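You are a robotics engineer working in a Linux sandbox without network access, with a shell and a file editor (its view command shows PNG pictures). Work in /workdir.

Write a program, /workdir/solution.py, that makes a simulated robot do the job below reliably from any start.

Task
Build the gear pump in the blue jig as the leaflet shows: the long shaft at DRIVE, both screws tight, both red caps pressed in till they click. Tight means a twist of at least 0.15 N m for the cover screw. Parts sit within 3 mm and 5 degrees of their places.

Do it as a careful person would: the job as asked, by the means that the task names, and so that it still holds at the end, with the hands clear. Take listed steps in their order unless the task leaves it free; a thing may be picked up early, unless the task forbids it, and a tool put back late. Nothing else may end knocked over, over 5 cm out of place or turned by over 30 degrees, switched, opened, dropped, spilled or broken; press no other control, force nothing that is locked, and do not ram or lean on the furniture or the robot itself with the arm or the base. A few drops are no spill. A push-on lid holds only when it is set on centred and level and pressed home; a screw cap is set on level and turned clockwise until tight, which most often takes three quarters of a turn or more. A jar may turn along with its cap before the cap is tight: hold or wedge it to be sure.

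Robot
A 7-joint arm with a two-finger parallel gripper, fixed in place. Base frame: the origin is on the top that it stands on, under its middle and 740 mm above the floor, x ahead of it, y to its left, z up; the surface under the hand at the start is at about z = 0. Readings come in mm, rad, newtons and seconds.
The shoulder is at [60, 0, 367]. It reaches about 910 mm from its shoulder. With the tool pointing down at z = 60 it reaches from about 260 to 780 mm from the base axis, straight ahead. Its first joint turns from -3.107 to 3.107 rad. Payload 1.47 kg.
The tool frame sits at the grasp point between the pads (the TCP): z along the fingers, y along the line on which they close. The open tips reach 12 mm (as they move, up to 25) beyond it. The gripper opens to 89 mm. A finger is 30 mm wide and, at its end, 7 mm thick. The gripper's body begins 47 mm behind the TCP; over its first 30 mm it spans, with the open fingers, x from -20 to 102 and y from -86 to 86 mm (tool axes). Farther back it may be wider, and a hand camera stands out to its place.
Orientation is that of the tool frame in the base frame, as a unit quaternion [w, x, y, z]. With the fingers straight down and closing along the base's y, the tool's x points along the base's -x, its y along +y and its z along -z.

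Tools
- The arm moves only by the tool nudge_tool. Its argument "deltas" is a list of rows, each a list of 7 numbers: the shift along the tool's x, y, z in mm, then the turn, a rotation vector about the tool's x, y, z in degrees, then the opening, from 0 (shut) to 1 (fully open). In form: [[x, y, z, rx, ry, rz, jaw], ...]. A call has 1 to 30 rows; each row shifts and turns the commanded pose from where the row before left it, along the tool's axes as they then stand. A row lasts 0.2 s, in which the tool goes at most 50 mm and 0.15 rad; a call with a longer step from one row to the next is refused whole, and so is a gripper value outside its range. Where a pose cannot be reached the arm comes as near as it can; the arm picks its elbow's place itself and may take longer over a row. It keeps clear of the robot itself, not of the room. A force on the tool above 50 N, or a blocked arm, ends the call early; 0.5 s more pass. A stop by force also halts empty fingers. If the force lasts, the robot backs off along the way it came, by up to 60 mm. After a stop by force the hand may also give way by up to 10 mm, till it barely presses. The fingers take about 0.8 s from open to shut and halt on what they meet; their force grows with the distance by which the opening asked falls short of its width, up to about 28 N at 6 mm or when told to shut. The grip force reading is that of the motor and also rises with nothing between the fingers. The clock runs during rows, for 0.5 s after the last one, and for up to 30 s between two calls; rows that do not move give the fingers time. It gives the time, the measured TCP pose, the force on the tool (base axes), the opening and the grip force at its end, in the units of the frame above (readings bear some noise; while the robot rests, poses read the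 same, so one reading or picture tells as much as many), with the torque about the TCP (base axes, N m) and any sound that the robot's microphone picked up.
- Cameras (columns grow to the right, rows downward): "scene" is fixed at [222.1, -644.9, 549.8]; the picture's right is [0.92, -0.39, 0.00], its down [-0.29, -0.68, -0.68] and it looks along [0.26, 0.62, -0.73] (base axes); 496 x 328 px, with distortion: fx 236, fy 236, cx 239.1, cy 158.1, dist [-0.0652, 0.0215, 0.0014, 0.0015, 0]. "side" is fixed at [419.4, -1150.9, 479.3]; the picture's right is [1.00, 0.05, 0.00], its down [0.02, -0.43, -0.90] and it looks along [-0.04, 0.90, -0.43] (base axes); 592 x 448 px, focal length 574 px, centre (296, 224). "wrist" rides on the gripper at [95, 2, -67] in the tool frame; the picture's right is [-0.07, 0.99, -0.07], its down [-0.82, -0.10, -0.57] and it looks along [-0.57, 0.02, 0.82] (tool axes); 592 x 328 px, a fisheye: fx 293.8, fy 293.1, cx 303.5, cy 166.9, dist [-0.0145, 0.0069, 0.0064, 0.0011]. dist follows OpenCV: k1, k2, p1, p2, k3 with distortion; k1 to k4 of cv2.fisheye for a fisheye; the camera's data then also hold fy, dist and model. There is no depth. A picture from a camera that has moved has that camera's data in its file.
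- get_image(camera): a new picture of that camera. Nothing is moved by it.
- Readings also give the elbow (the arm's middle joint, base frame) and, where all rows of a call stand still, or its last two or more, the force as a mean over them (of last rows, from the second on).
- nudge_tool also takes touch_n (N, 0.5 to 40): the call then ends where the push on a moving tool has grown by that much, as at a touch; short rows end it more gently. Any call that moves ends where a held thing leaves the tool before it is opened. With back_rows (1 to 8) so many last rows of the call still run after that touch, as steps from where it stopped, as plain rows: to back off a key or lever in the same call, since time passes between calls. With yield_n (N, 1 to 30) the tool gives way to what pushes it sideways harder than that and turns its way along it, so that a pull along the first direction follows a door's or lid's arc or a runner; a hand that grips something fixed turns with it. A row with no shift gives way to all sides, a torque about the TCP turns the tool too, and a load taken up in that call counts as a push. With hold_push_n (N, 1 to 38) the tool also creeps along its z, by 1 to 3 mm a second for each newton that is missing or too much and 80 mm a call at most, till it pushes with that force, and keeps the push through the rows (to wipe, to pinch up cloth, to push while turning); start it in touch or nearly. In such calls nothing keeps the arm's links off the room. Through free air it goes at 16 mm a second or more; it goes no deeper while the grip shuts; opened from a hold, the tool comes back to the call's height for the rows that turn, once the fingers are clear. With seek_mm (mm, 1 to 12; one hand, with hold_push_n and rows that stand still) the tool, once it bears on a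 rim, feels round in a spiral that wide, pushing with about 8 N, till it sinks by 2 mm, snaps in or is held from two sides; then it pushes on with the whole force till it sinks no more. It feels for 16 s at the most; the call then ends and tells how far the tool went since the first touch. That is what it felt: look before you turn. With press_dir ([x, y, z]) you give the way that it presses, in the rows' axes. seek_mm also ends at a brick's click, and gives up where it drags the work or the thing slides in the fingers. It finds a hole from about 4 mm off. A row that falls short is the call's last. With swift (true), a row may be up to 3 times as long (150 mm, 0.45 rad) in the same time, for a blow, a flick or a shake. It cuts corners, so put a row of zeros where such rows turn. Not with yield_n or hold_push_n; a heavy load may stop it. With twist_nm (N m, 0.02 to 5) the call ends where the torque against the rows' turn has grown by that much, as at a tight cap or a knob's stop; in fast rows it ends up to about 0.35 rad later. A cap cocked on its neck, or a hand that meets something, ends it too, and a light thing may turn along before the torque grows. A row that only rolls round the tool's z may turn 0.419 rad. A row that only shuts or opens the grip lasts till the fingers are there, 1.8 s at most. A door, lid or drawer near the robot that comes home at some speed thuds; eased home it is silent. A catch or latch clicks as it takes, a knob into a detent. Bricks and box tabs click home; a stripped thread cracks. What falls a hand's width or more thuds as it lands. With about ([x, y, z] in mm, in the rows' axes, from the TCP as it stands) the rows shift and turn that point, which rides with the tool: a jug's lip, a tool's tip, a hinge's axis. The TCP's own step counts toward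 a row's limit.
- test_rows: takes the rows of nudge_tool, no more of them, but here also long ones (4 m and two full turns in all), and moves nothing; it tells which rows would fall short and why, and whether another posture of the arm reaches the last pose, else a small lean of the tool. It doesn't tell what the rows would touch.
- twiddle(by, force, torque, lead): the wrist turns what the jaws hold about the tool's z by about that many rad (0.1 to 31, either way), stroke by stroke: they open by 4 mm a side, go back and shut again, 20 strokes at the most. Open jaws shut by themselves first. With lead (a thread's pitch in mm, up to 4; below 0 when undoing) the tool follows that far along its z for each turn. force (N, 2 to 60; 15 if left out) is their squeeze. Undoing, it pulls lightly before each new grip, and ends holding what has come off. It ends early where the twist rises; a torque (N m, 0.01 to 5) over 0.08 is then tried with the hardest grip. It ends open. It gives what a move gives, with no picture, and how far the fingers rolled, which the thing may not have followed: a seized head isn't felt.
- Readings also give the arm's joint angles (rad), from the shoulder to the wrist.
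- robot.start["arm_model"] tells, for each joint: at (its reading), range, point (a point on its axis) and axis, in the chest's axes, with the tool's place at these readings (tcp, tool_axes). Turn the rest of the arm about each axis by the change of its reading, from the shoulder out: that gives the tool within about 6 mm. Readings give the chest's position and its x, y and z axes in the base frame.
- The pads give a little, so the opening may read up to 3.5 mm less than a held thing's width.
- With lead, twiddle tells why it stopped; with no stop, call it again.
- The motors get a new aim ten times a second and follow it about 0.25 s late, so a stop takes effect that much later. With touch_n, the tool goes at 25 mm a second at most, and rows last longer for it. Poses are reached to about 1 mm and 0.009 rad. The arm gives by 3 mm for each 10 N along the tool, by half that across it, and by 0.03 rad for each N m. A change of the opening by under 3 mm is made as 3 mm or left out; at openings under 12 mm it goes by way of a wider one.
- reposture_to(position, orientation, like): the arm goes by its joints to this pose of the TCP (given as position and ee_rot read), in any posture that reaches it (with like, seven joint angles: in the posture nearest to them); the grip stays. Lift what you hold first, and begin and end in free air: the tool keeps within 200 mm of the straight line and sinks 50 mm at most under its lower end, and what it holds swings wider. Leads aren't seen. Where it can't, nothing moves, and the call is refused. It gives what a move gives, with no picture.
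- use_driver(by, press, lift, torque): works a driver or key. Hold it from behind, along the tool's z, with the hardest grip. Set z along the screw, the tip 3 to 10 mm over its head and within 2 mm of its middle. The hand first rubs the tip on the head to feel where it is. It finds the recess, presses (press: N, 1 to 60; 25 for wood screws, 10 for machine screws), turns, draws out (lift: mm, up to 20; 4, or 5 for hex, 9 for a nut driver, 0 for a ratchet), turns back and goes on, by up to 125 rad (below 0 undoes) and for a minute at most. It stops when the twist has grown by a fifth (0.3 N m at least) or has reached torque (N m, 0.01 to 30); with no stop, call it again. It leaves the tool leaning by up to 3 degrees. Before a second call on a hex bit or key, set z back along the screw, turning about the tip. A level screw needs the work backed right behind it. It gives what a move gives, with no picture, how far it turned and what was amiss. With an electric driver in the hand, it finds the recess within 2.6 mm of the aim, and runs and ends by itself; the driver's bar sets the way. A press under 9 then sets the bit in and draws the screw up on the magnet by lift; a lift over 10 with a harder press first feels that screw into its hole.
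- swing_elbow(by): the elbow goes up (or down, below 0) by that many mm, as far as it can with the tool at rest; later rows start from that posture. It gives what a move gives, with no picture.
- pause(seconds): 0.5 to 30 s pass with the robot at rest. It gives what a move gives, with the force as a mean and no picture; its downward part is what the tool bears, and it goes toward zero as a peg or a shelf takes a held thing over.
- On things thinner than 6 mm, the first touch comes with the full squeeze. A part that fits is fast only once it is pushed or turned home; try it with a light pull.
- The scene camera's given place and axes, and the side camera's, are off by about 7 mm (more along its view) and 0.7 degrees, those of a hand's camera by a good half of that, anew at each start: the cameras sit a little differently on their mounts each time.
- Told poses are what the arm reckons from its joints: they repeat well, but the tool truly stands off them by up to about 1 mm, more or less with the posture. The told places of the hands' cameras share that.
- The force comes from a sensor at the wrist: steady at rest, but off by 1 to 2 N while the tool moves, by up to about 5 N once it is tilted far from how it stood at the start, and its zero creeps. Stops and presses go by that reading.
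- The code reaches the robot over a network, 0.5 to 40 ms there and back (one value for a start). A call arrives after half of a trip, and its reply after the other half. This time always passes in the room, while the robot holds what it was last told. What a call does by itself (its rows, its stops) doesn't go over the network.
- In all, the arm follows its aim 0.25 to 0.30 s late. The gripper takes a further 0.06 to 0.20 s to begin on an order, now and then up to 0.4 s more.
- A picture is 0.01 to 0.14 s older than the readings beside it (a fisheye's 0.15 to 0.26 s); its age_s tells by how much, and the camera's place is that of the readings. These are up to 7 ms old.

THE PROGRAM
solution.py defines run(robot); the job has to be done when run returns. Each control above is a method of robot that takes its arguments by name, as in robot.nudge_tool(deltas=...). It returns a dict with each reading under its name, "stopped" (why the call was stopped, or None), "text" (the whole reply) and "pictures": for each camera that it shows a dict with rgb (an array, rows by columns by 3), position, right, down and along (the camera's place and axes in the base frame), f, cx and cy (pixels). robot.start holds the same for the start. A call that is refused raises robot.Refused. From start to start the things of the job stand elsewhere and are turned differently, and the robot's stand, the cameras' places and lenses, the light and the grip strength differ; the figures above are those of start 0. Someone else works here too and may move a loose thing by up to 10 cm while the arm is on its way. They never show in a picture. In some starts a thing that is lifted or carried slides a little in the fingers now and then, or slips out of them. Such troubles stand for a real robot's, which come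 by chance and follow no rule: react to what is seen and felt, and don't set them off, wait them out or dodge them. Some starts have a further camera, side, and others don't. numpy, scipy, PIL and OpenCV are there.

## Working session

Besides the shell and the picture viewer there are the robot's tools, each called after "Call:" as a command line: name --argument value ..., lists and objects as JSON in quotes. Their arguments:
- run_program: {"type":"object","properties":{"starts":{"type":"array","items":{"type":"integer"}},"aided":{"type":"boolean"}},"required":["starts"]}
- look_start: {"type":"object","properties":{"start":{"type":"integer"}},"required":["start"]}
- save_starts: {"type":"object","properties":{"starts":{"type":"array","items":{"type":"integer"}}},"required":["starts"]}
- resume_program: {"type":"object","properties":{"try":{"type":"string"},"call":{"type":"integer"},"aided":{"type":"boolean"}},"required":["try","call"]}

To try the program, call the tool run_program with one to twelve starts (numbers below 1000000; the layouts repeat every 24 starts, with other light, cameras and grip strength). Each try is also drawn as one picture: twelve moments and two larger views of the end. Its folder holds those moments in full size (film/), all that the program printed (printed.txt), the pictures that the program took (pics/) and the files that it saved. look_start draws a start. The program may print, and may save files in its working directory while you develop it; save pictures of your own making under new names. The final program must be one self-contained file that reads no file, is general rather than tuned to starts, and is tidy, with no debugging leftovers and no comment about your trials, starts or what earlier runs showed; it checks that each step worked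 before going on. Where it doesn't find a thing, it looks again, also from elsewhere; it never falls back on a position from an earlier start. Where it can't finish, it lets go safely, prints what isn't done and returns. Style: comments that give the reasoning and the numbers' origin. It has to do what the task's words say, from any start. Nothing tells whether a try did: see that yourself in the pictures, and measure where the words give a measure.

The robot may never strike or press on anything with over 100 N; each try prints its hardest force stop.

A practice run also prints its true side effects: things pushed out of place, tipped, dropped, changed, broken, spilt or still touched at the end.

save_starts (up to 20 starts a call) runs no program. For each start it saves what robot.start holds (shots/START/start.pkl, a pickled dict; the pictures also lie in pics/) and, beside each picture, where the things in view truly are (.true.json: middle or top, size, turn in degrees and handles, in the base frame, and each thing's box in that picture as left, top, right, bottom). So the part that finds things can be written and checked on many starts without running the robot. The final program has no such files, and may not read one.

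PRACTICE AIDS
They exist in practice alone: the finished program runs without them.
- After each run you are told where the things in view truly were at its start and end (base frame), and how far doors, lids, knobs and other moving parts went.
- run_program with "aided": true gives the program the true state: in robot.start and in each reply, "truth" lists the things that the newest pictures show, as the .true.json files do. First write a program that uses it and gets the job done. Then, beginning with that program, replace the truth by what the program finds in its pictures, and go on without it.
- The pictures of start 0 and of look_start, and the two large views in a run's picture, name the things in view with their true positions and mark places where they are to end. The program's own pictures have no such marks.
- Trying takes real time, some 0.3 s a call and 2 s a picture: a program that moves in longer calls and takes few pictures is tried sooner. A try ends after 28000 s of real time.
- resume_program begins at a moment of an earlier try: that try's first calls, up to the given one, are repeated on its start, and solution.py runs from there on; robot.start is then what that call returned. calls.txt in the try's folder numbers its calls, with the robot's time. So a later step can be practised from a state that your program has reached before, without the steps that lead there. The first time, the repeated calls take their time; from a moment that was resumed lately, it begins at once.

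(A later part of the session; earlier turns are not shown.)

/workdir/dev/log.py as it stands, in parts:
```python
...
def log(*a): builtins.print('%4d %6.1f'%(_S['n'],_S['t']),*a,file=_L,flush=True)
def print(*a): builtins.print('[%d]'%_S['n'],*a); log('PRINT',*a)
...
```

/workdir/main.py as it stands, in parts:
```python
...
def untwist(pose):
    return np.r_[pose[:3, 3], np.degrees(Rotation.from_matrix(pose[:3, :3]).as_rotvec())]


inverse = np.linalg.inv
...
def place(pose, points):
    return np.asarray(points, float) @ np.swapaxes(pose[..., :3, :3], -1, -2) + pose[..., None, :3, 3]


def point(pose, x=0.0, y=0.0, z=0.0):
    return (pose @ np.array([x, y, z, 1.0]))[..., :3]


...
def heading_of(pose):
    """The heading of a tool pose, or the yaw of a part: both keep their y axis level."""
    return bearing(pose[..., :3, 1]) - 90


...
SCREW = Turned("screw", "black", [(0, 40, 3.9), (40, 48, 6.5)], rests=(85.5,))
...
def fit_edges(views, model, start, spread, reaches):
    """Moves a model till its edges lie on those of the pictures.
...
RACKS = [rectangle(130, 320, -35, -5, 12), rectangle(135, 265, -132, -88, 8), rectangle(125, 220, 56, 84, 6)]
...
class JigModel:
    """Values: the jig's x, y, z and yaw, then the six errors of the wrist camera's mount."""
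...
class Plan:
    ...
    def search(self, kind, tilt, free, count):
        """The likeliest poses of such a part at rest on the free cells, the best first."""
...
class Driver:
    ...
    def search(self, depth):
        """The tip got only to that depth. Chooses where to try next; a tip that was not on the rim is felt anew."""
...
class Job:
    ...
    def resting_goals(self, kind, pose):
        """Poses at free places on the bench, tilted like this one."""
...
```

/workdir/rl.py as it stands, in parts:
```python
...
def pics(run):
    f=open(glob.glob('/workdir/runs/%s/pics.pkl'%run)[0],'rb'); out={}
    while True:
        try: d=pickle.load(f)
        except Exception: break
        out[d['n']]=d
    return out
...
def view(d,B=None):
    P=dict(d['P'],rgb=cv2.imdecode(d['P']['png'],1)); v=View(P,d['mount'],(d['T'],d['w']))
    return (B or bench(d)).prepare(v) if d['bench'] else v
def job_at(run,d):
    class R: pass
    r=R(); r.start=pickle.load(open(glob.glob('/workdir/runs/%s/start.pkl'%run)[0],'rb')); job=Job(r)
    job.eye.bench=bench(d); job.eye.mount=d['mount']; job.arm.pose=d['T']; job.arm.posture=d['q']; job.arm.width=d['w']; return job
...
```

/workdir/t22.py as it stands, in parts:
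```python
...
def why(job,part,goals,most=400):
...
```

View /workdir/v/a.png

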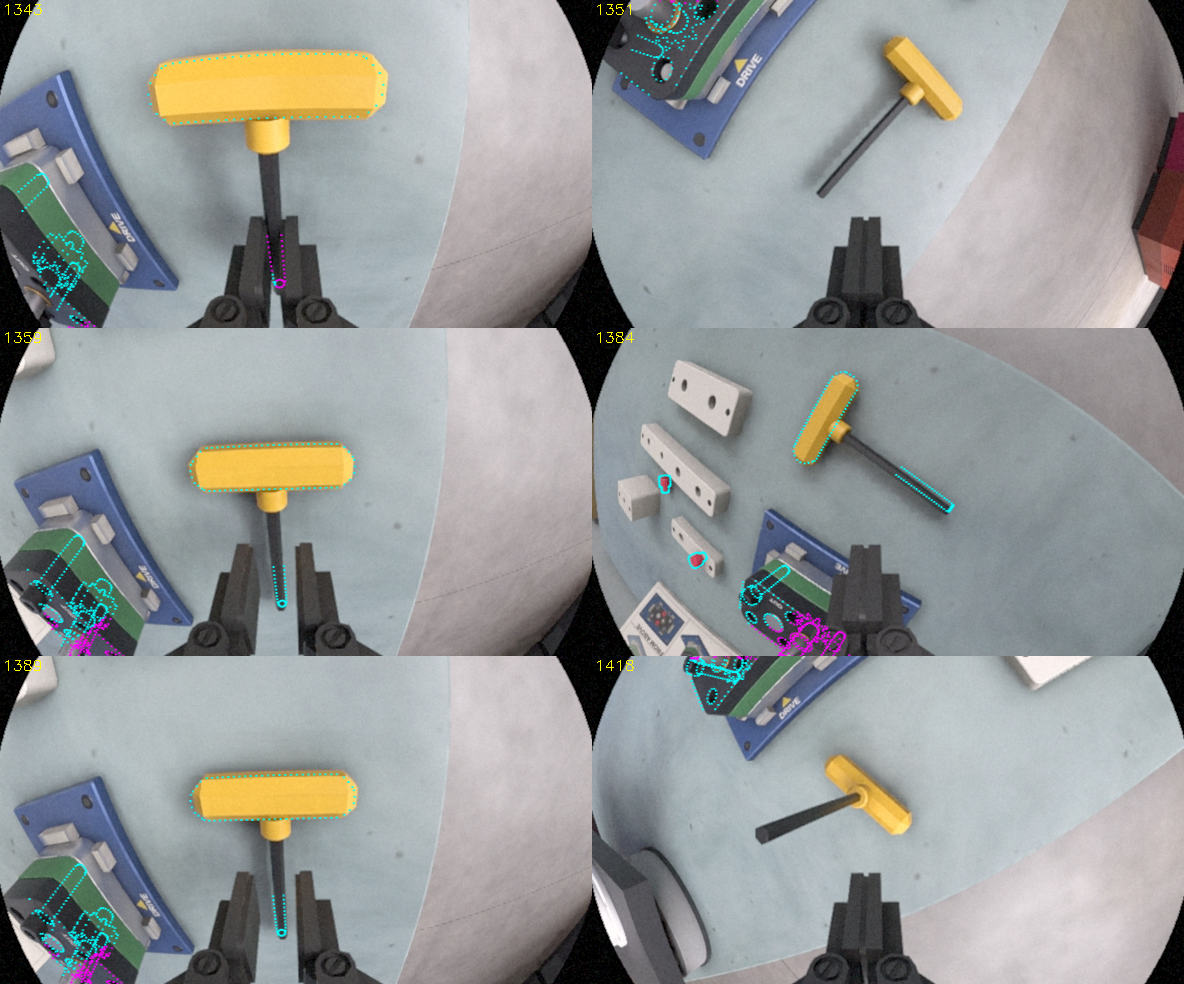

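```bash
cd /workdir && ./lg 040_start47 1534 1543; ./ev 040_start47 1543 1640; ./lg 040_start47 1626 1636;  grep "PIC" runs/040_start47/log.txt | awk '$1>1560&&$1<1670{printf "%s ",$1}'; ./ev 040_start47 205 460
```

```text
1534 1924.1 tighten_screws/take/hover/travel/cross [309.5 74.7 148.7] F [-0.6 -1.9 0.8] T 0.21 -0.04 0.05 w 0.0 
1535 1925.0 tighten_screws/take/hover/travel [308.5 75.7 147.2] F [-0.4 -1.8 0.6] T 0.20 -0.03 0.06 w 40.0 
1536 1925.9 tighten_screws/take/settle [309.2 74.6 148.7] F [-0.7 -1.6 0.9] T 0.17 -0.07 0.05 w 40.0 
1537 1926.9 tighten_screws/take/settle [309.2 74.5 148.4] F [-0.3 -1.7 0.7] T 0.18 0.00 0.05 w 40.0 
1538 1929.4 tighten_screws/take/feel [308.4 75.8 105.2] F [-0.8 -1.7 0.9] T 0.19 -0.08 0.05 w 40.0 
1539 1930.6 tighten_screws/take/jaws [308.4 75.8 105.3] F [-0.6 -1.7 1.1] T 0.20 -0.06 0.05 w 17.7 
1540 1933.3 tighten_screws/take [307.9 75.2 159.4] F [-0.5 -1.8 0.1] T 0.21 -0.05 0.04 w 17.7 
1541 1934.6 tighten_screws/drive/hover/travel/glide [308.4 75.2 162.5] F [-0.6 -1.8 0.2] T 0.22 -0.06 0.06 w 17.7 
1542 1937.8 tighten_screws/drive/hover/travel/cross [63.8 -14.2 199.3] F [-1. -2. 0.6] T 0.22 -0.11 0.02 w 0.0 the held thing left the tool; the comma
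1542 1937.8 PRINT tightening the screws: the part slipped out of the fingers
1543 1941.1 tighten_screws/fit/secure/tamp/hover/travel/cross [33.2 -16.8 113.8] F [-0.7 -1.8 0.8] T 0.19 -0.09 0.03 w 0.0 
1546 1945.6 TAMP screw 4.6
1549 1949.5 PUMP True [0.2 -0.9 -0.3 0.4] slid [0.2 -0.9] q 0.69
1553 1956.7 TAMP screw 4.6
1557 1960.5 PUMP True [0.3 -1.2 -0.5 0.3] slid [0.4 -1.2] q 0.69
1566 1971.0 RECOGNISE 2 views 0s hex key LOST
1583 1988.9 RECOGNISE 6 views 1s hex key [130.8 -143.9 -3.4] T87 ev6.3
1591 1998.3 RECOGNISE 2 views 1s hex key [35.8 -193.1 -3.4] T87 ev1.8
1599 2009.3 RECOGNISE 2 views 0s hex key [36.3 -193.2 -3.4] T87 ev4.9
1599 2009.3 MOVE hex key 2s seat=(310, 75, -6) pick h-166 l3 place h-110 l-84 w6.2 open16.2 short-0.0 [46.7 -0. 14.5] [310. 75. -6.]
1604 2016.9 PRINT tightening the screws: it does not seem to be where it was
1607 2022.8 TAMP screw 4.6
1611 2026.4 PUMP True [0.2 -1.4 0.2 0.3] slid [0.2 -1.4] q 0.76
1615 2033.0 TAMP screw 4.6
1619 2036.6 PUMP True [0.1 -1.2 -0.1 0.3] slid [0.1 -1.2] q 0.74
1627 2044.0 RECOGNISE 2 views 1s hex key [35.7 -192.8 -3.4] T87 ev5.2
1627 2044.0 MOVE hex key 0s seat=(310, 75, -6) pick h-166 l3 place h-110 l-84 w6.2 open16.2 short-0.0 [46.7 -0. 14.5] [310. 75. -6.]
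1635 2054.1 PRINT tightening the screws: the jaws shut to 0.0 mm instead of 6.2
1640 2062.2 TAMP screw 4.6
1627 2044.0 tighten_screws/put_key_back/find/close_views/picture PIC
1627 2044.0 RECOGNISE 2 views 1s hex key [35.7 -192.8 -3.4] T87 ev5.2
1627 2044.0 MOVE hex key 0s seat=(310, 75, -6) pick h-166 l3 place h-110 l-84 w6.2 open16.2 short-0.0 top in tool [46.7 -0. 14.5] [310. 75. -6.]
1628 2046.8 tighten_screws/put_key_back/advance/take/hover/travel/cross [47.6 -189.7 42.9] F [-0.8 -2.1 1.1] T 0.26 -0.12 0.02 w 0.0 
1629 2047.7 tighten_screws/put_key_back/advance/take/hover/travel [47.2 -189.9 44.] F [-1. -2.2 1.] T 0.27 -0.15 0.00 w 16.8 
1631 2048.4 tighten_screws/put_key_back/advance/take/check_still_there/picture PIC
1632 2050.9 tighten_screws/put_key_back/advance/take/feel [47.7 -190.5 15.5] F [-1. -1.9 1.7] T 0.25 -0.13 0.02 w 16.8 stopped in row 9: the force on 
1633 2051.9 tighten_screws/put_key_back/advance/take [47.6 -190.5 16.6] F [-0.9 -2.1 1.4] T 0.23 -0.14 0.01 w 16.8 
1634 2053.0 tighten_screws/put_key_back/advance/take/jaws [47.6 -190.5 16.6] F [-0.9 -2. 1.3] T 0.22 -0.13 0.02 w 0.0 
1635 2054.1 tighten_screws/put_key_back/advance/take/jaws [47.2 -190.4 16.5] F [-0.7 -2.1 1.4] T 0.26 -0.12 0.01 w 16.8 
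1635 2054.1 PRINT tightening the screws: the jaws shut to 0.0 mm instead of 6.2
1636 2055.4 tighten_screws/fit/secure/tamp/hover/travel/glide [47.1 -190.6 43.5] F [-0.8 -2.1 0.8] T 0.25 -0.13 0.01 w 16.8 
1561 1566 1571 1575 1579 1583 1587 1591 1595 1599 1604 1611 1619 1623 1627 1631 1644 1652 1656 1660 1664 1668  205 273.7 PUMP True [0.2 -0.1 -1.6 -0.] slid [0.3 -0.1] q 0.89
 213 281.5 RECOGNISE 2 views 0s dowel [202.5 -20. 15.] T-0 ev2.7
 213 281.5 MOVE dowel 0s seat=(-33, -16, 4) pick h176 l-0 place h178 l0 w10.0 open20.0 short-0.0 [-0. 0. 2.8] [-32.8 -16.1 4.]
 224 295.6 PUMP True [0.7 -0.5 0.1 -0.1] slid [0.6 -0.4] q 0.84
 235 307.9 LOWERED dowel calls 11 off [-3.8 -0.1 0. -0. -0.6 -0.2]
 240 315.3 TAMP dowel -3.4
 243 317.8 PUMP True [0.3 -0. -1.5 0.] slid [0.4 0.] q 0.83
 243 317.8 PRINT dowel: it is not in its seat (felt -3.4 mm off its height)
 251 326.7 RECOGNISE 2 views 0s dowel LOST
 267 343.3 RECOGNISE 6 views 0s dowel [159.5 -19.8 15.] T0 ev2.1
 275 351.8 RECOGNISE 2 views 1s dowel [158.7 -19.9 15.] T-0 ev2.6; cap [168.7 36.7 -2.] T90 ev4.2
 275 351.8 MOVE dowel 0s seat=(-33, -16, 4) pick h177 l-0 place h-178 l0 w10.0 open20.0 short-0.0 [-0. 0. 2.8] [-32.7 -16. 4.]
 285 365.3 PUMP True [0.4 -0.2 -0. -0.1] slid [0.4 -0.2] q 0.84
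 389 486.3 PRINT dowel: it hangs 21.2 mm above its seat
 407 506.8 RECOGNISE 2 views 2s idler gear [243.6 -162.5 10.8] T-0 ev7.7; dowel LOST
 419 524.0 RECOGNISE 5 views 1s dowel LOST; dowel LOST
 419 524.0 RECOGNISE 5 views 0s dowel LOST
 419 524.0 RECOGNISE 5 views 0s dowel LOST
 419 524.0 RECOGNISE 5 views 0s dowel LOST
 419 524.0 RECOGNISE 5 views 0s dowel LOST
 419 524.0 RECOGNISE 5 views 0s dowel LOST
 419 524.0 RECOGNISE 5 views 0s dowel LOST
 428 534.6 RECOGNISE 2 views 0s dowel [-39.7 120.6 11.] T-0 ev3.1
 428 534.6 MOVE dowel 0s seat=(-33, -16, 4) pick h-110 l-0 place h-126 l0 w10.0 open20.0 short3.7 [-0. 0. -5.2] [-32.6 -16.1 4.]
 434 540.2 PRINT dowel: it does not seem to be where it was
 444 551.5 RECOGNISE 2 views 0s dowel [-39.5 120.9 11.] T0 ev2.9
 444 551.5 MOVE dowel 0s seat=(-33, -16, 4) pick h146 l0 place h127 l0 w10.0 open20.0 short3.7 [-0. 0. -5.2] [-32.6 -16.1 4.]
 455 564.8 PUMP True [0.3 -0.3 -0. 0.2] slid [0.3 -0.4] q 0.78
```

```bash
cd /workdir && ./lg 040_start47 214 241; ./ev 040_start47 947 1290 | grep -v RECOG; python3 rl.py 040_start47 224 243 1591 1604
```

```text
 214 283.9 fit/advance/take/hover/travel/cross [203.1 -20. 73.2] F [0.3 -0.2 0.1] T 0.00 0.06 0.01 w 0.0 
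 215 284.8 fit/advance/take/hover/travel [201.8 -20.1 73.3] F [0.3 -0.3 0.] T 0.02 0.04 0.00 w 20.0 
 216 285.7 fit/advance/take/settle [202.6 -20. 72.2] F [0. -0.4 -0.1] T 0.04 0.00 0.01 w 20.0 
 217 287.9 fit/advance/take/feel [202.7 -20. 38.9] F [0.1 -0.5 0.] T 0.05 0.03 0.00 w 20.0 
 218 289.0 fit/advance/take/jaws [202.7 -20. 38.9] F [0.1 -0.6 0.] T 0.06 0.05 0.00 w 9.9 
 219 290.9 fit/advance/take [202.4 -20.2 64.8] F [0. -0.6 -0.2] T 0.06 0.00 0.00 w 9.9 
 220 292.1 fit/advance/insert/hover/travel/glide [202.3 -19.8 68.6] F [0. -0.2 -0.2] T 0.01 0.01 0.02 w 9.9 
 221 293.9 fit/advance/insert/hover/travel/cross [-32.5 -15.5 74.9] F [0.1 -0.7 -0.3] T 0.08 0.01 -0.01 w 9.6 
 222 294.9 fit/advance/insert/hover/travel [-32.3 -16.6 74.5] F [0.1 -0.3 -0.2] T 0.02 0.02 0.01 w 9.6 
 224 295.6 fit/advance/insert/picture PIC
 224 295.6 PUMP True [0.7 -0.5 0.1 -0.1] slid [0.6 -0.4] q 0.84
 225 296.6 fit/advance/L [-32.5 -16.6 74.5] F [0.2 -0.5 -0.3] T 0.06 0.03 0.00 w 9.6 
 226 297.8 fit/advance/L/feel [-32. -15.5 66.4] F [0.2 -0.2 0.] T 0.01 0.04 0.01 w 9.6 
 227 298.7 fit/advance/L/settle [-32.1 -16.8 66.2] F [-0.2 -0.6 -0.1] T 0.06 -0.02 0.00 w 9.6 
 228 299.6 fit/advance/L/settle [-32.4 -15.6 65.] F [0. -0.6 -0.2] T 0.06 0.00 0.00 w 9.6 
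 229 301.1 fit/advance/L/feel [-31.6 -16.8 57.4] F [0. -0.1 0.5] T -0.02 0.03 0.01 w 9.6 stopped in row 5: the force on the tool changed by as much as
 230 302.2 fit/advance/L/press/ease [-31.5 -16.6 57.4] F [0.1 -0.9 8.9] T -0.10 -0.03 -0.01 w 9.6 
 231 303.3 fit/advance/L/press/ease [-33.1 -16.6 55.3] F [0.3 1.3 11.5] T -0.06 -0.10 0.02 w 9.6 
 232 304.5 fit/advance/L/press/ease [-35. -15.9 52.1] F [-2. 0.8 14.9] T -0.12 -0.12 -0.01 w 9.6 
 233 305.6 fit/advance/L/press/ease [-35.6 -16. 50.3] F [0.1 2.5 16.3] T -0.09 -0.19 0.04 w 9.6 
 234 306.8 fit/advance/L/press/ease [-36. -16.2 48.7] F [-1.8 3.4 19.2] T -0.16 -0.16 0.03 w 9.6 
 235 307.9 fit/advance/L/press/ease [-35.9 -16.1 48.9] F [0.1 -0.2 0.4] T 0.03 0.05 0.01 w 9.6 
 235 307.9 LOWERED dowel calls 11 off [-3.8 -0.1 0. -0. -0.6 -0.2]
 236 308.8 fit/advance/insert/let_go/jaws [-35.9 -16.1 48.8] F [0.2 -0.2 0.1] T 0.00 0.03 0.01 w 17.7 
 237 310.4 fit/advance/insert/let_go [-35.8 -16.5 92.9] F [0.1 -0.5 0.] T 0.04 0.02 0.00 w 17.7 
 238 311.8 fit/secure/tamp/hover/travel [-31.8 -16.2 90.7] F [0.1 -0.3 0.3] T 0.02 0.03 -0.01 w 0.0 
 239 314.3 fit/secure/tamp/feel [-33.5 -16.1 66.8] F [-0.1 -0.2 0.3] T 0.01 -0.01 0.00 w 0.0 
 240 315.3 fit/secure/tamp [-31.6 -16.3 89.8] F [0.1 -0.4 0.3] T 0.03 0.03 -0.01 w 0.0 
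 240 315.3 TAMP dowel -3.4
 241 317.1 fit/secure/inspect/look/travel [-49.4 0.6 92.5] F [0.6 -0.1 -0.5] T -0.04 0.12 -0.01 w 0.0 
 947 1153.0 PRINT dowel: it hangs 18.9 mm above its seat
 966 1172.7 MOVE dowel 0s seat=(-33, -16, 4) pick h-108 l-0 place h-126 l0 w10.0 open20.0 short3.7 [-0. 0. -5.2] [-32.5 -16.8 4.]
 978 1187.2 PUMP True [0.4 -0.4 -0. -0.3] slid [0.4 -0.3] q 0.78
1065 1290.2 LOWERED dowel calls 87 off [0.2 -0.1 -0.9 -0.1 -0.4 0.4]
1075 1303.0 TAMP dowel -0.5
1079 1307.4 PUMP True [0.3 -0.4 -1.1 -0.2] slid [0.4 -0.4] q 0.86
1175 1446.0 MOVE dowel 2s seat=None pick h10 l6 place h178 l-84 w10.0 open20.0 short-0.0 [-5. -0. 23.1] [-40. 120. -10.]
1181 1456.9 PRINT dowel: it does not seem to be where it was
1206 1484.8 MOVE dowel 1s seat=None pick h9 l6 place h178 l-84 w10.0 open20.0 short-0.0 [-5. -0. 23.1] [-40. 120. -10.]
1238 1532.3 MOVE dowel 0s seat=(33, 16, 4) pick h-157 l-0 place h-175 l0 w10.0 open20.0 short3.7 [-0. 0. -5.2] [33.4 15.4 4.]
1249 1546.1 PUMP True [0.5 -0.6 -0. -0.2] slid [0.5 -0.6] q 0.78
1260 1558.2 LOWERED dowel calls 11 off [-0.3 0.4 -3.3 0.6 0.3 -0.5]
1270 1570.6 TAMP dowel -0.1
1274 1573.8 PUMP True [-0.1 -0.6 -1.4 0.1] slid [0. -0.6] q 0.85
1282 1585.7 MOVE housing 0s seat=(0, 0, 18) pick h-156 l0 place h-180 l0 w54.0 open64.0 short-0.0 [-0. 0. 8.1] [-0.1 -0.6 18.]
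1289 1596.7 PRINT housing: the part slipped out of the fingers
```

View /workdir/v/a.png

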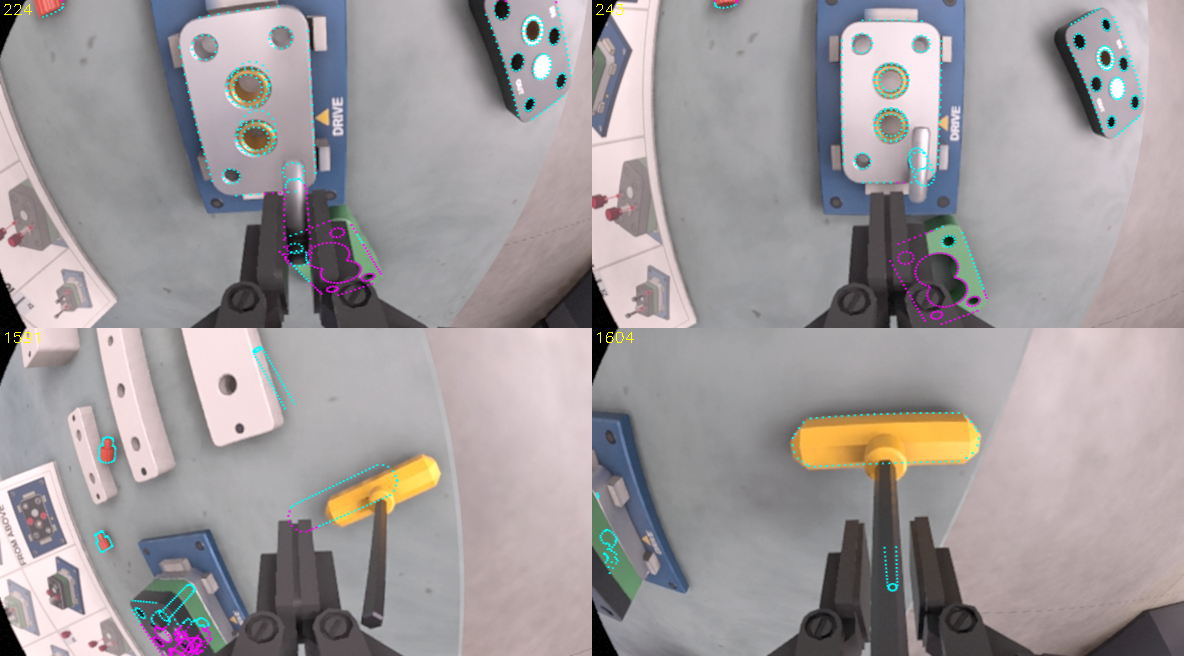

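```bash
cd /workdir && cat > t38.py <<'E'
"""calibration replay"""
from rl import *
import re
np.set_printoptions(precision=2, suppress=True, linewidth=200)
for f in sorted(glob.glob('runs/'+sys.argv[1])):
    run=f[5:]; D=pics(run); d=next(d for d in D.values() if 'find/' in d['tag']); jig=d['bench']['jig']
    tamp=float(re.search(r'TAMP end plate (\S+)',open(f+'/log.txt').read())[1])
    close=[x for x in D.values() if x['tag']=='set_up/look/visit/picture' and x['T'][2,3]<250]; swept=[x for x in D.values() if x['tag'].startswith('set_up/sweep')]
    j1=swept[0]['bench']['jig']
    print(run,len(close),len(swept),'tamp',tamp,'first',untwist(inverse(jig)@j1)[[0,1,2,5]],'mount1',untwist(swept[0]['mount']),'mount',untwist(d['mount']))
    if len(sys.argv)>2:
        views=[view(x) for x in close+swept]
        for dz,sz in ((0,10),(tamp,10),(tamp,.01)):
            v,share=fit_edges(views,JigModel(RACKS),np.r_[point(jig)+[0,0,dz],heading_of(jig),untwist(d['mount'])+[0,0,-dz,0,0,0]],[20,20,sz,5,4,4,4,.6,.6,.6],(7,4,3,2,1.5))
            print('    ',dz,sz,v[:3]-point(jig),v[3]-heading_of(jig),v[4:],'%.3f'%share,point(jig))
E
python3 t38.py '040*'; python3 t38.py 040_start42 1
```

```text
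040_start38 5 13 tamp 0.6 first [ 0.06  0.03 -0.7   0.83] mount1 [-3.08 -2.11  3.53 -0.21  0.53 -1.  ] mount [-1.72 -1.79  3.22 -0.15  0.03 -0.27]
040_start39 5 14 tamp -0.4 first [-0.03  0.04 -0.07  0.13] mount1 [  0.95  -1.03 -13.12  -0.17  -0.02  -0.36] mount [  1.06  -1.25 -12.67  -0.2   -0.07  -0.24]
040_start40 5 12 tamp -0.2 first [-0.18 -0.01 -0.09 -0.76] mount1 [ 2.91 -0.37 -2.03 -0.01  0.29  1.09] mount [ 2.39  0.01 -1.67  0.12  0.54  0.37]
040_start41 5 13 tamp 0.0 first [-0.01  0.03  0.   -0.44] mount1 [ 2.4   4.18  1.62  0.27 -0.18 -0.15] mount [ 2.2   4.3   1.58  0.3  -0.05 -0.56]
040_start42 5 12 tamp -2.6 first [ 0.01  0.18  0.27 -0.95] mount1 [ 2.69  2.78  2.04 -0.37 -0.13  0.79] mount [ 3.25  4.14  2.07  0.06 -0.14 -0.2 ]
040_start43 5 13 tamp -0.5 first [ 0.04  0.08 -0.3   0.43] mount1 [-0.73 -0.91  2.6   0.12 -0.03 -0.38] mount [-0.3  -0.39  2.51  0.24 -0.2  -0.03]
040_start44 5 12 tamp -0.9 first [-0.14  0.12 -0.3   0.38] mount1 [-3.44 -3.58 -3.85 -0.2  -0.12 -0.53] mount [-3.75 -2.78 -3.49  0.05 -0.08 -0.18]
040_start46 5 13 tamp 0.1 first [ 0.15  0.01 -0.13 -0.43] mount1 [-5.41  0.48 -4.01 -0.62 -0.46  0.81] mount [-5.13  1.52 -4.19 -0.42 -0.43  0.37]
040_start47 5 14 tamp -0.4 first [-0.07  0.    0.23 -0.32] mount1 [-1.97 -1.16  5.91 -0.01 -0.22  0.32] mount [-2.31 -0.88  6.55  0.15 -0.06  0.01]
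040_start49 5 14 tamp -0.6 first [-0.08  0.02  0.38  0.31] mount1 [ 0.59 -2.14  9.05  0.13  0.27 -0.46] mount [ 0.42 -1.82  9.65  0.31  0.28 -0.2 ]
040_start42 5 12 tamp -2.6 first [ 0.01  0.18  0.27 -0.95] mount1 [ 2.69  2.78  2.04 -0.37 -0.13  0.79] mount [ 3.25  4.14  2.07  0.06 -0.14 -0.2 ]
     0 10 [-0.    0.01 -0.02] -8.502729231452122e-05 [ 3.24  4.15  2.08  0.06 -0.14 -0.2 ] 0.899 [ 347.88 -263.21    6.43]
     -2.6 10 [-0.    0.01  0.  ] -0.0007403970286290473 [ 3.26  4.15  2.06  0.06 -0.14 -0.2 ] 0.902 [ 347.88 -263.21    6.43]
     -2.6 0.01 [0.   0.01 0.  ] 0.00025539139276276046 [ 3.23  4.15  2.06  0.06 -0.14 -0.21] 0.898 [ 347.88 -263.21    6.43]
```

```bash
cd /workdir && grep -h "RECOGNISE" runs/0{30,32,39,40}*/log.txt | sed -E 's/  +/ /g; s/\[ /[/g; s/ \]/]/g' | python3 -c "
import sys,re
from collections import defaultdict
R=defaultdict(list)
for l in sys.stdin:
    nv=int(re.search(r'RECOGNISE (\d+)',l)[1])
    for m in re.finditer(r'([a-z ]+) \[([^\]]*)\] T(\S+) ev([\d.]+)',re.sub(r'.*views \d+s','',l)):
        p=list(map(float,m[2].split())); R[m[1].strip(),abs(int(m[3]))//20*20,'close' if nv<=2 else 'far', p[2]>13 and m[1].strip()=='dowel'].append(float(m[4]))
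for k in sorted(R):
    v=sorted(R[k]); print(k,len(v),v[:9],v[len(v)//2],v[-1])
"
```

```text
('bush', 0, 'close', False) 103 [5.1, 5.7, 6.0, 6.2, 6.2, 6.3, 6.3, 6.3, 6.4] 6.9 7.5
('bush', 0, 'far', False) 84 [5.0, 5.3, 5.4, 5.5, 5.5, 5.6, 5.6, 5.6, 5.6] 6.1 6.8
('cap', 0, 'close', False) 13 [4.4, 4.7, 4.8, 4.8, 5.3, 5.4, 5.5, 5.5, 5.7] 5.5 6.1
('cap', 0, 'far', False) 15 [3.9, 4.1, 4.3, 4.3, 4.5, 4.5, 4.6, 4.6, 4.7] 4.6 6.2
('cap', 80, 'close', False) 115 [3.4, 3.6, 3.6, 3.7, 3.7, 3.8, 3.8, 3.8, 3.9] 4.3 4.7
('cap', 80, 'far', False) 84 [2.1, 2.6, 2.9, 3.0, 3.0, 3.0, 3.1, 3.2, 3.2] 3.9 4.7
('cover', 0, 'close', False) 41 [11.6, 13.3, 13.9, 14.0, 14.0, 14.1, 14.1, 14.2, 14.3] 14.7 15.9
('cover', 0, 'far', False) 46 [9.2, 9.3, 10.7, 12.1, 12.3, 12.6, 12.9, 12.9, 13.0] 14.3 16.2
('dowel', 0, 'close', False) 8 [1.8, 1.8, 1.8, 2.0, 2.9, 3.1, 3.1, 3.4] 2.9 3.4
('dowel', 0, 'close', True) 120 [1.9, 1.9, 2.0, 2.0, 2.0, 2.1, 2.2, 2.2, 2.2] 2.7 4.0
('dowel', 0, 'far', False) 1 [2.3] 2.3 2.3
('dowel', 0, 'far', True) 81 [1.5, 1.6, 1.6, 1.6, 1.6, 1.7, 1.7, 1.8, 1.8] 2.6 4.0
('dowel', 80, 'close', False) 3 [1.7, 4.7, 5.0] 4.7 5.0
('dowel', 80, 'close', True) 15 [1.9, 2.4, 2.5, 2.8, 2.9, 2.9, 2.9, 3.1, 3.1] 3.1 3.5
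('dowel', 80, 'far', False) 4 [1.3, 1.4, 1.6, 4.1] 1.6 4.1
('dowel', 80, 'far', True) 2 [1.6, 2.7] 2.7 2.7
('drive gear', 0, 'close', False) 37 [3.4, 5.0, 5.1, 5.6, 5.7, 5.7, 5.7, 5.9, 5.9] 6.7 8.3
('drive gear', 0, 'far', False) 38 [3.2, 3.6, 4.9, 5.2, 5.3, 5.4, 5.5, 5.5, 5.6] 6.4 7.9
('drive gear', 80, 'far', False) 1 [5.9] 5.9 5.9
('drive gear', 100, 'close', False) 14 [3.9, 4.0, 4.0, 4.3, 4.5, 4.6, 5.0, 5.3, 5.6] 5.3 7.2
('drive gear', 100, 'far', False) 4 [3.0, 3.7, 4.5, 5.9] 4.5 5.9
('end plate', 0, 'close', False) 48 [10.3, 10.8, 11.4, 12.4, 12.9, 13.1, 13.2, 13.3, 13.3] 14.2 15.0
('end plate', 0, 'far', False) 45 [8.9, 9.4, 10.5, 11.5, 11.9, 12.0, 12.1, 12.2, 12.5] 13.6 15.4
('hex key', 0, 'close', False) 79 [8.0, 8.1, 8.1, 8.1, 8.2, 8.2, 8.3, 8.4, 8.9] 9.7 10.1
('hex key', 0, 'far', False) 48 [6.6, 7.1, 7.7, 7.9, 8.1, 8.1, 8.1, 8.2, 8.4] 8.9 10.3
('hex key', 80, 'close', False) 35 [1.8, 4.3, 4.4, 4.5, 4.7, 4.7, 4.7, 4.9, 5.1] 5.5 9.7
('hex key', 80, 'far', False) 2 [1.4, 6.3] 6.3 6.3
('housing', 0, 'close', False) 46 [6.6, 7.6, 8.6, 11.5, 11.6, 13.7, 13.7, 13.8, 13.8] 14.5 15.5
('housing', 0, 'far', False) 45 [8.7, 8.8, 9.5, 12.1, 12.5, 12.8, 12.9, 13.1, 13.1] 14.1 15.3
('idler gear', 0, 'close', False) 234 [2.1, 3.2, 3.3, 3.6, 3.8, 3.9, 4.0, 4.0, 4.0] 7.1 8.4
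('idler gear', 0, 'far', False) 35 [4.0, 4.4, 4.5, 4.6, 4.6, 4.7, 4.7, 4.8, 4.8] 5.7 7.8
('idler gear', 40, 'close', False) 3 [2.6, 3.8, 3.9] 3.8 3.9
('idler gear', 40, 'far', False) 3 [1.3, 2.4, 3.2] 2.4 3.2
('idler gear', 60, 'close', False) 1 [1.6] 1.6 1.6
('idler gear', 60, 'far', False) 1 [3.9] 3.9 3.9
('idler gear', 80, 'close', False) 27 [1.3, 1.5, 1.5, 1.6, 2.4, 3.3, 4.1, 4.4, 4.6] 4.9 6.2
('idler gear', 80, 'far', False) 12 [1.4, 2.1, 2.9, 3.1, 3.3, 3.4, 3.5, 3.7, 3.7] 3.5 4.9
('screw', 0, 'close', False) 10 [4.9, 4.9, 5.1, 5.1, 5.2, 5.3, 5.3, 5.4, 5.5] 5.3 5.5
('screw', 0, 'far', False) 6 [4.7, 4.9, 5.2, 5.3, 5.3, 5.5] 5.3 5.5
('screw', 80, 'close', False) 159 [2.7, 2.8, 2.8, 2.8, 4.6, 4.6, 4.7, 4.8, 4.9] 7.1 7.7
('screw', 80, 'far', False) 85 [5.1, 5.2, 5.3, 5.4, 5.4, 5.4, 5.4, 5.4, 5.4] 6.8 7.4
```

```bash
cd /workdir && ./lg 040_start41 532 541; ./lg 040_start41 565 572; cat > t39.py <<'E'
from t22 import *
np.set_printoptions(precision=1, suppress=True, linewidth=200)
run='040_start41'; D=pics(run)
for n in (544,552):
    n=min(k for k in D if k>=n)
    job=job_at(run,D[531 if n<548 else n]); B=job.bench; part=next(p for p in B.parts if p.kind is SCREW and p.seen)
    print(n,place(inverse(B.jig)@part.seen.pose,[[0,0,0],[0,0,48]]),'shoulder',point(inverse(B.jig),*job.arm.chain.shoulder))
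    why(job,part,job.resting_goals(SCREW,part.seen.pose),4000)
E
python3 t39.py; python3 rl.py 040_start41 531 548
```

```text
 532 714.9 fit/advance/rake/hover/travel/cross [268.2 -69.2 46.2] F [-0.6 -1.1 -0.9] T 0.07 -0.16 0.11 w 0.0 
 533 715.8 fit/advance/rake/hover/travel [267.1 -68.5 46.] F [-0.4 -0.6 -0.9] T 0.00 -0.13 0.06 w 0.0 
 534 716.8 fit/advance/rake/settle [268.1 -69. 47.3] F [-0.4 -0.3 -0.7] T -0.02 -0.12 0.05 w 0.0 
 535 719.5 fit/advance/rake/feel [267.4 -68.5 15.2] F [-0.2 -0.3 -0.7] T -0.02 -0.13 0.05 w 0.0 stopped in row 10: the force on the tool changed by as
 536 720.5 fit/advance/rake [267.2 -68.4 16.4] F [-0.6 -0.6 -1.] T 0.00 -0.16 0.08 w 0.0 
 537 722.8 fit/advance/rake/feel [236. -67.2 16.9] F [0.1 0.4 -0.8] T 0.06 -0.16 0.08 w 0.0 
 538 724.6 fit/advance/rake [235.7 -68.1 36.7] F [-0.6 -0.9 -0.8] T 0.05 -0.14 0.09 w 0.0 
 539 726.1 fit/find/close_views/travel/glide [235.5 -67.7 106.8] F [-0.4 -0.8 -0.7] T 0.04 -0.13 0.06 w 0.0 
 540 729.2 fit/find/close_views/travel/cross [158.5 -49.4 106.7] F [0. -0.3 -0.2] T 0.02 -0.02 0.01 w 0.0 
 541 730.2 fit/find/close_views/travel [158.7 -48.9 85.7] F [0.4 -0.5 -0.2] T 0.04 0.02 -0.01 w 0.0 
 565 758.4 fit/advance/rake/hover/travel/cross [249.7 -60.9 46.3] F [-0.7 -0.7 -0.7] T 0.09 -0.15 0.06 w 0.0 
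 566 759.4 fit/advance/rake/hover/travel [249.6 -60.7 46.3] F [-0.3 -0.6 -0.7] T 0.07 -0.08 0.04 w 0.0 
 567 761.8 fit/advance/rake/feel [250.4 -61.1 17.] F [0.2 -0.5 1.5] T 0.10 -0.10 0.07 w 0.0 
 568 762.8 fit/advance/rake [249.4 -61. 17.] F [-0.7 -1.5 0.9] T 0.11 -0.07 0.07 w 0.0 
 569 764.1 fit/advance/rake/feel [242.5 -69.2 16.8] F [-0.3 -0.7 -0.2] T 0.07 -0.06 0.04 w 0.0 
 570 765.7 fit/advance/rake [241.7 -69.6 37.] F [-0.5 -0.5 -0.5] T 0.05 -0.11 0.05 w 0.0 
 571 767.2 fit/find/close_views/travel/glide [242. -69.2 93.1] F [-0.4 -0.5 -0.8] T 0.04 -0.12 0.04 w 0.0 
 572 769.0 fit/find/close_views/travel [163.4 -102.1 85.5] F [-0.6 -0.3 -0.4] T 0.02 -0.12 0.04 w 0.0 Traceback (most recent call last):
  File "/workdir/t39.py", line 6, in <module>
    job=job_at(run,D[531 if n<548 else n]); B=job.bench; part=next(p for p in B.parts if p.kind is SCREW and p.seen)
                                                              ~~~~^^^^^^^^^^^^^^^^^^^^^^^^^^^^^^^^^^^^^^^^^^^^^^^^^^
StopIteration
```

View /workdir/v/a.png

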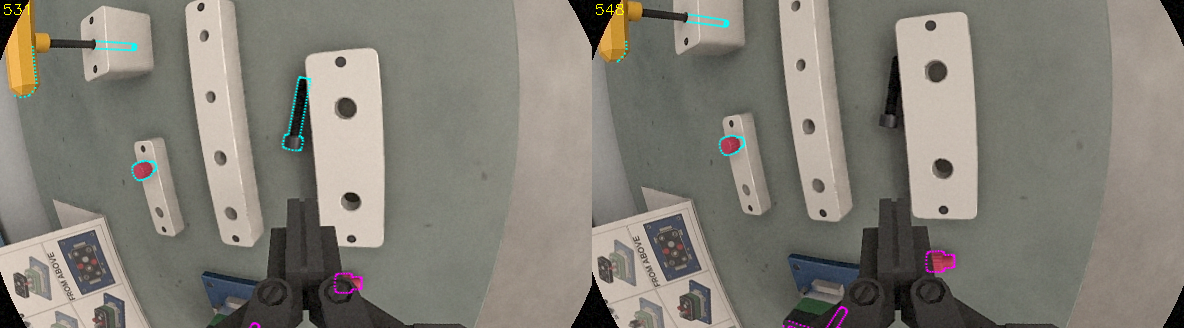

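```bash
cd /workdir && cat > t40.py <<'E'
"""heights and forces while lowering a kind"""
import glob,re,sys
for f in sorted(glob.glob('runs/%s/log.txt'%sys.argv[2])):
    cur=None
    for l in open(f):
        m=re.search(r'MOVE (.*?) \d+s seat=(\S+)',l)
        if m: cur=[] if m[1]==sys.argv[1] else None; z0=None
        if cur is None: continue
        m=re.search(r'lower/(\S+) \[(.*?)\] F \[(.*?)\]',l)
        if m:
            z=float(m[2].split()[2]); F=float(m[3].split()[2])
            if 'ease' in m[1] or 'feel' in m[1] and 'stopped' in l: cur.append((z,F,'feel' in m[1]))
        m=re.search(r'LOWERED.*off \[(.*?)\]',l)
        if m and cur:
            zf=cur[-1][0]+float(m[1].split()[2])
            print(f[5:-8].replace('start',''),' '.join(('|%.0f'%(z-zf) if t else '%.0f:%.0f'%(z-zf,F)) for z,F,t in cur)[:170]); cur=None
E
python3 t40.py dowel '040*'; python3 t40.py bush '040_start4[0-3]'; python3 t40.py cover '040*'
```

```text
040_38 |12 11:8 9:8 9:17 7:17 6:18 6:19 6:2
040_38 |11 10:6 9:10 7:13 5:16 4:18 3:18 2:17 1:18 -0:18 -0:1
040_39 |15 14:4 13:12 11:14 9:19 9:19 8:19 8:20 8:0
040_39 |12 11:7 9:10 9:16 6:16 6:18 5:20 5:20 5:-2
040_40 |14 14:6 11:10 9:13 8:17 7:17 5:17 3:17 3:17 2:19 2:21 2:1
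040_40 |11 10:7 8:12 6:13 4:16 3:17 2:17 0:16 0:1
040_41 |13 12:6 10:12 8:13 7:16 5:16 4:17 3:16 1:19 1:19 1:1
040_41 |11 10:5 8:8 6:11 2:11 0:17 0:1
040_42 |11 9:4 8:8 6:11 3:12 -0:13 -0:-2
040_42 |11 11:7 9:10 9:16 8:19 6:18 6:18 5:20 5:19 5:1
040_43 |12 11:5 8:8 6:11 4:14 2:14 1:15 -0:18 -0:0
040_44 |12 11:8 9:10 7:13 6:16 4:16 2:16 1:16 0:20 0:1
040_44 |11 11:7 9:11 7:15 6:16 5:18 5:1
040_46 |12 12:9 10:11 9:18 9:19 9:1
040_46 |11 10:5 8:11 6:12 4:16 3:16 0:15 -0:0
040_47 |8 8:9 6:12 3:15 1:16 -0:19 0:0
040_47 |20 |20 20:9 20:16 20:19 20:1 |20 20:9 20:16 20:20 21:1 |20 20:9 20:16 20:22 21:1 |20 20:10 20:18 21:1 |20 20:10 20:18 21:1 |20 20:10 20:17 19:20 20:1 |19 19:10 19:15 19:
040_47 |9 9:9 6:11 5:16 4:17 3:19 3:2
040_49 |11 10:4 8:8 6:10 4:11 0:12 0:0
040_49 |11 11:6 9:11 6:12 5:15 3:16 0:14 0:1
040_40 |4 4:9 4:13 4:1 |4 4:9 4:14 4:1 |6 5:8 5:11 4:14 0:7 0:1
040_40 |4 4:8 2:10 2:14 2:1
040_41 |4 4:7 4:13 4:3 |4 4:9 3:11 2:12 2:13 2:0
040_41 |4 4:8 2:11 2:12 2:2
040_42 |4 4:9 4:12 4:2 |5 5:8 4:11 4:11 3:11 3:13 4:0 0:8 0:0
040_42 |4 4:7 4:14 4:1 |4 3:8 2:11 1:13 2:14 2:1
040_43 |4 3:7 1:8 0:12 0:1
040_43 |4 4:9 4:11 4:16 3:14 3:0 |4 4:8 4:12 4:3 |4 4:6 4:14 4:0 |5 5:8 5:12 5:4 |4 4:8 3:12 3:0 |5 4:7 3:14 3:1 |4 3:8 2:10 1:12 1:13 1:0
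040_38 |8 4:-2 2:-1 1:7 1:9 1:16 1:2
040_39 |0
040_41 |0
040_42 |1 0:5 0:14 0:-0
040_44 |0
040_46 |0
040_49 |0
```

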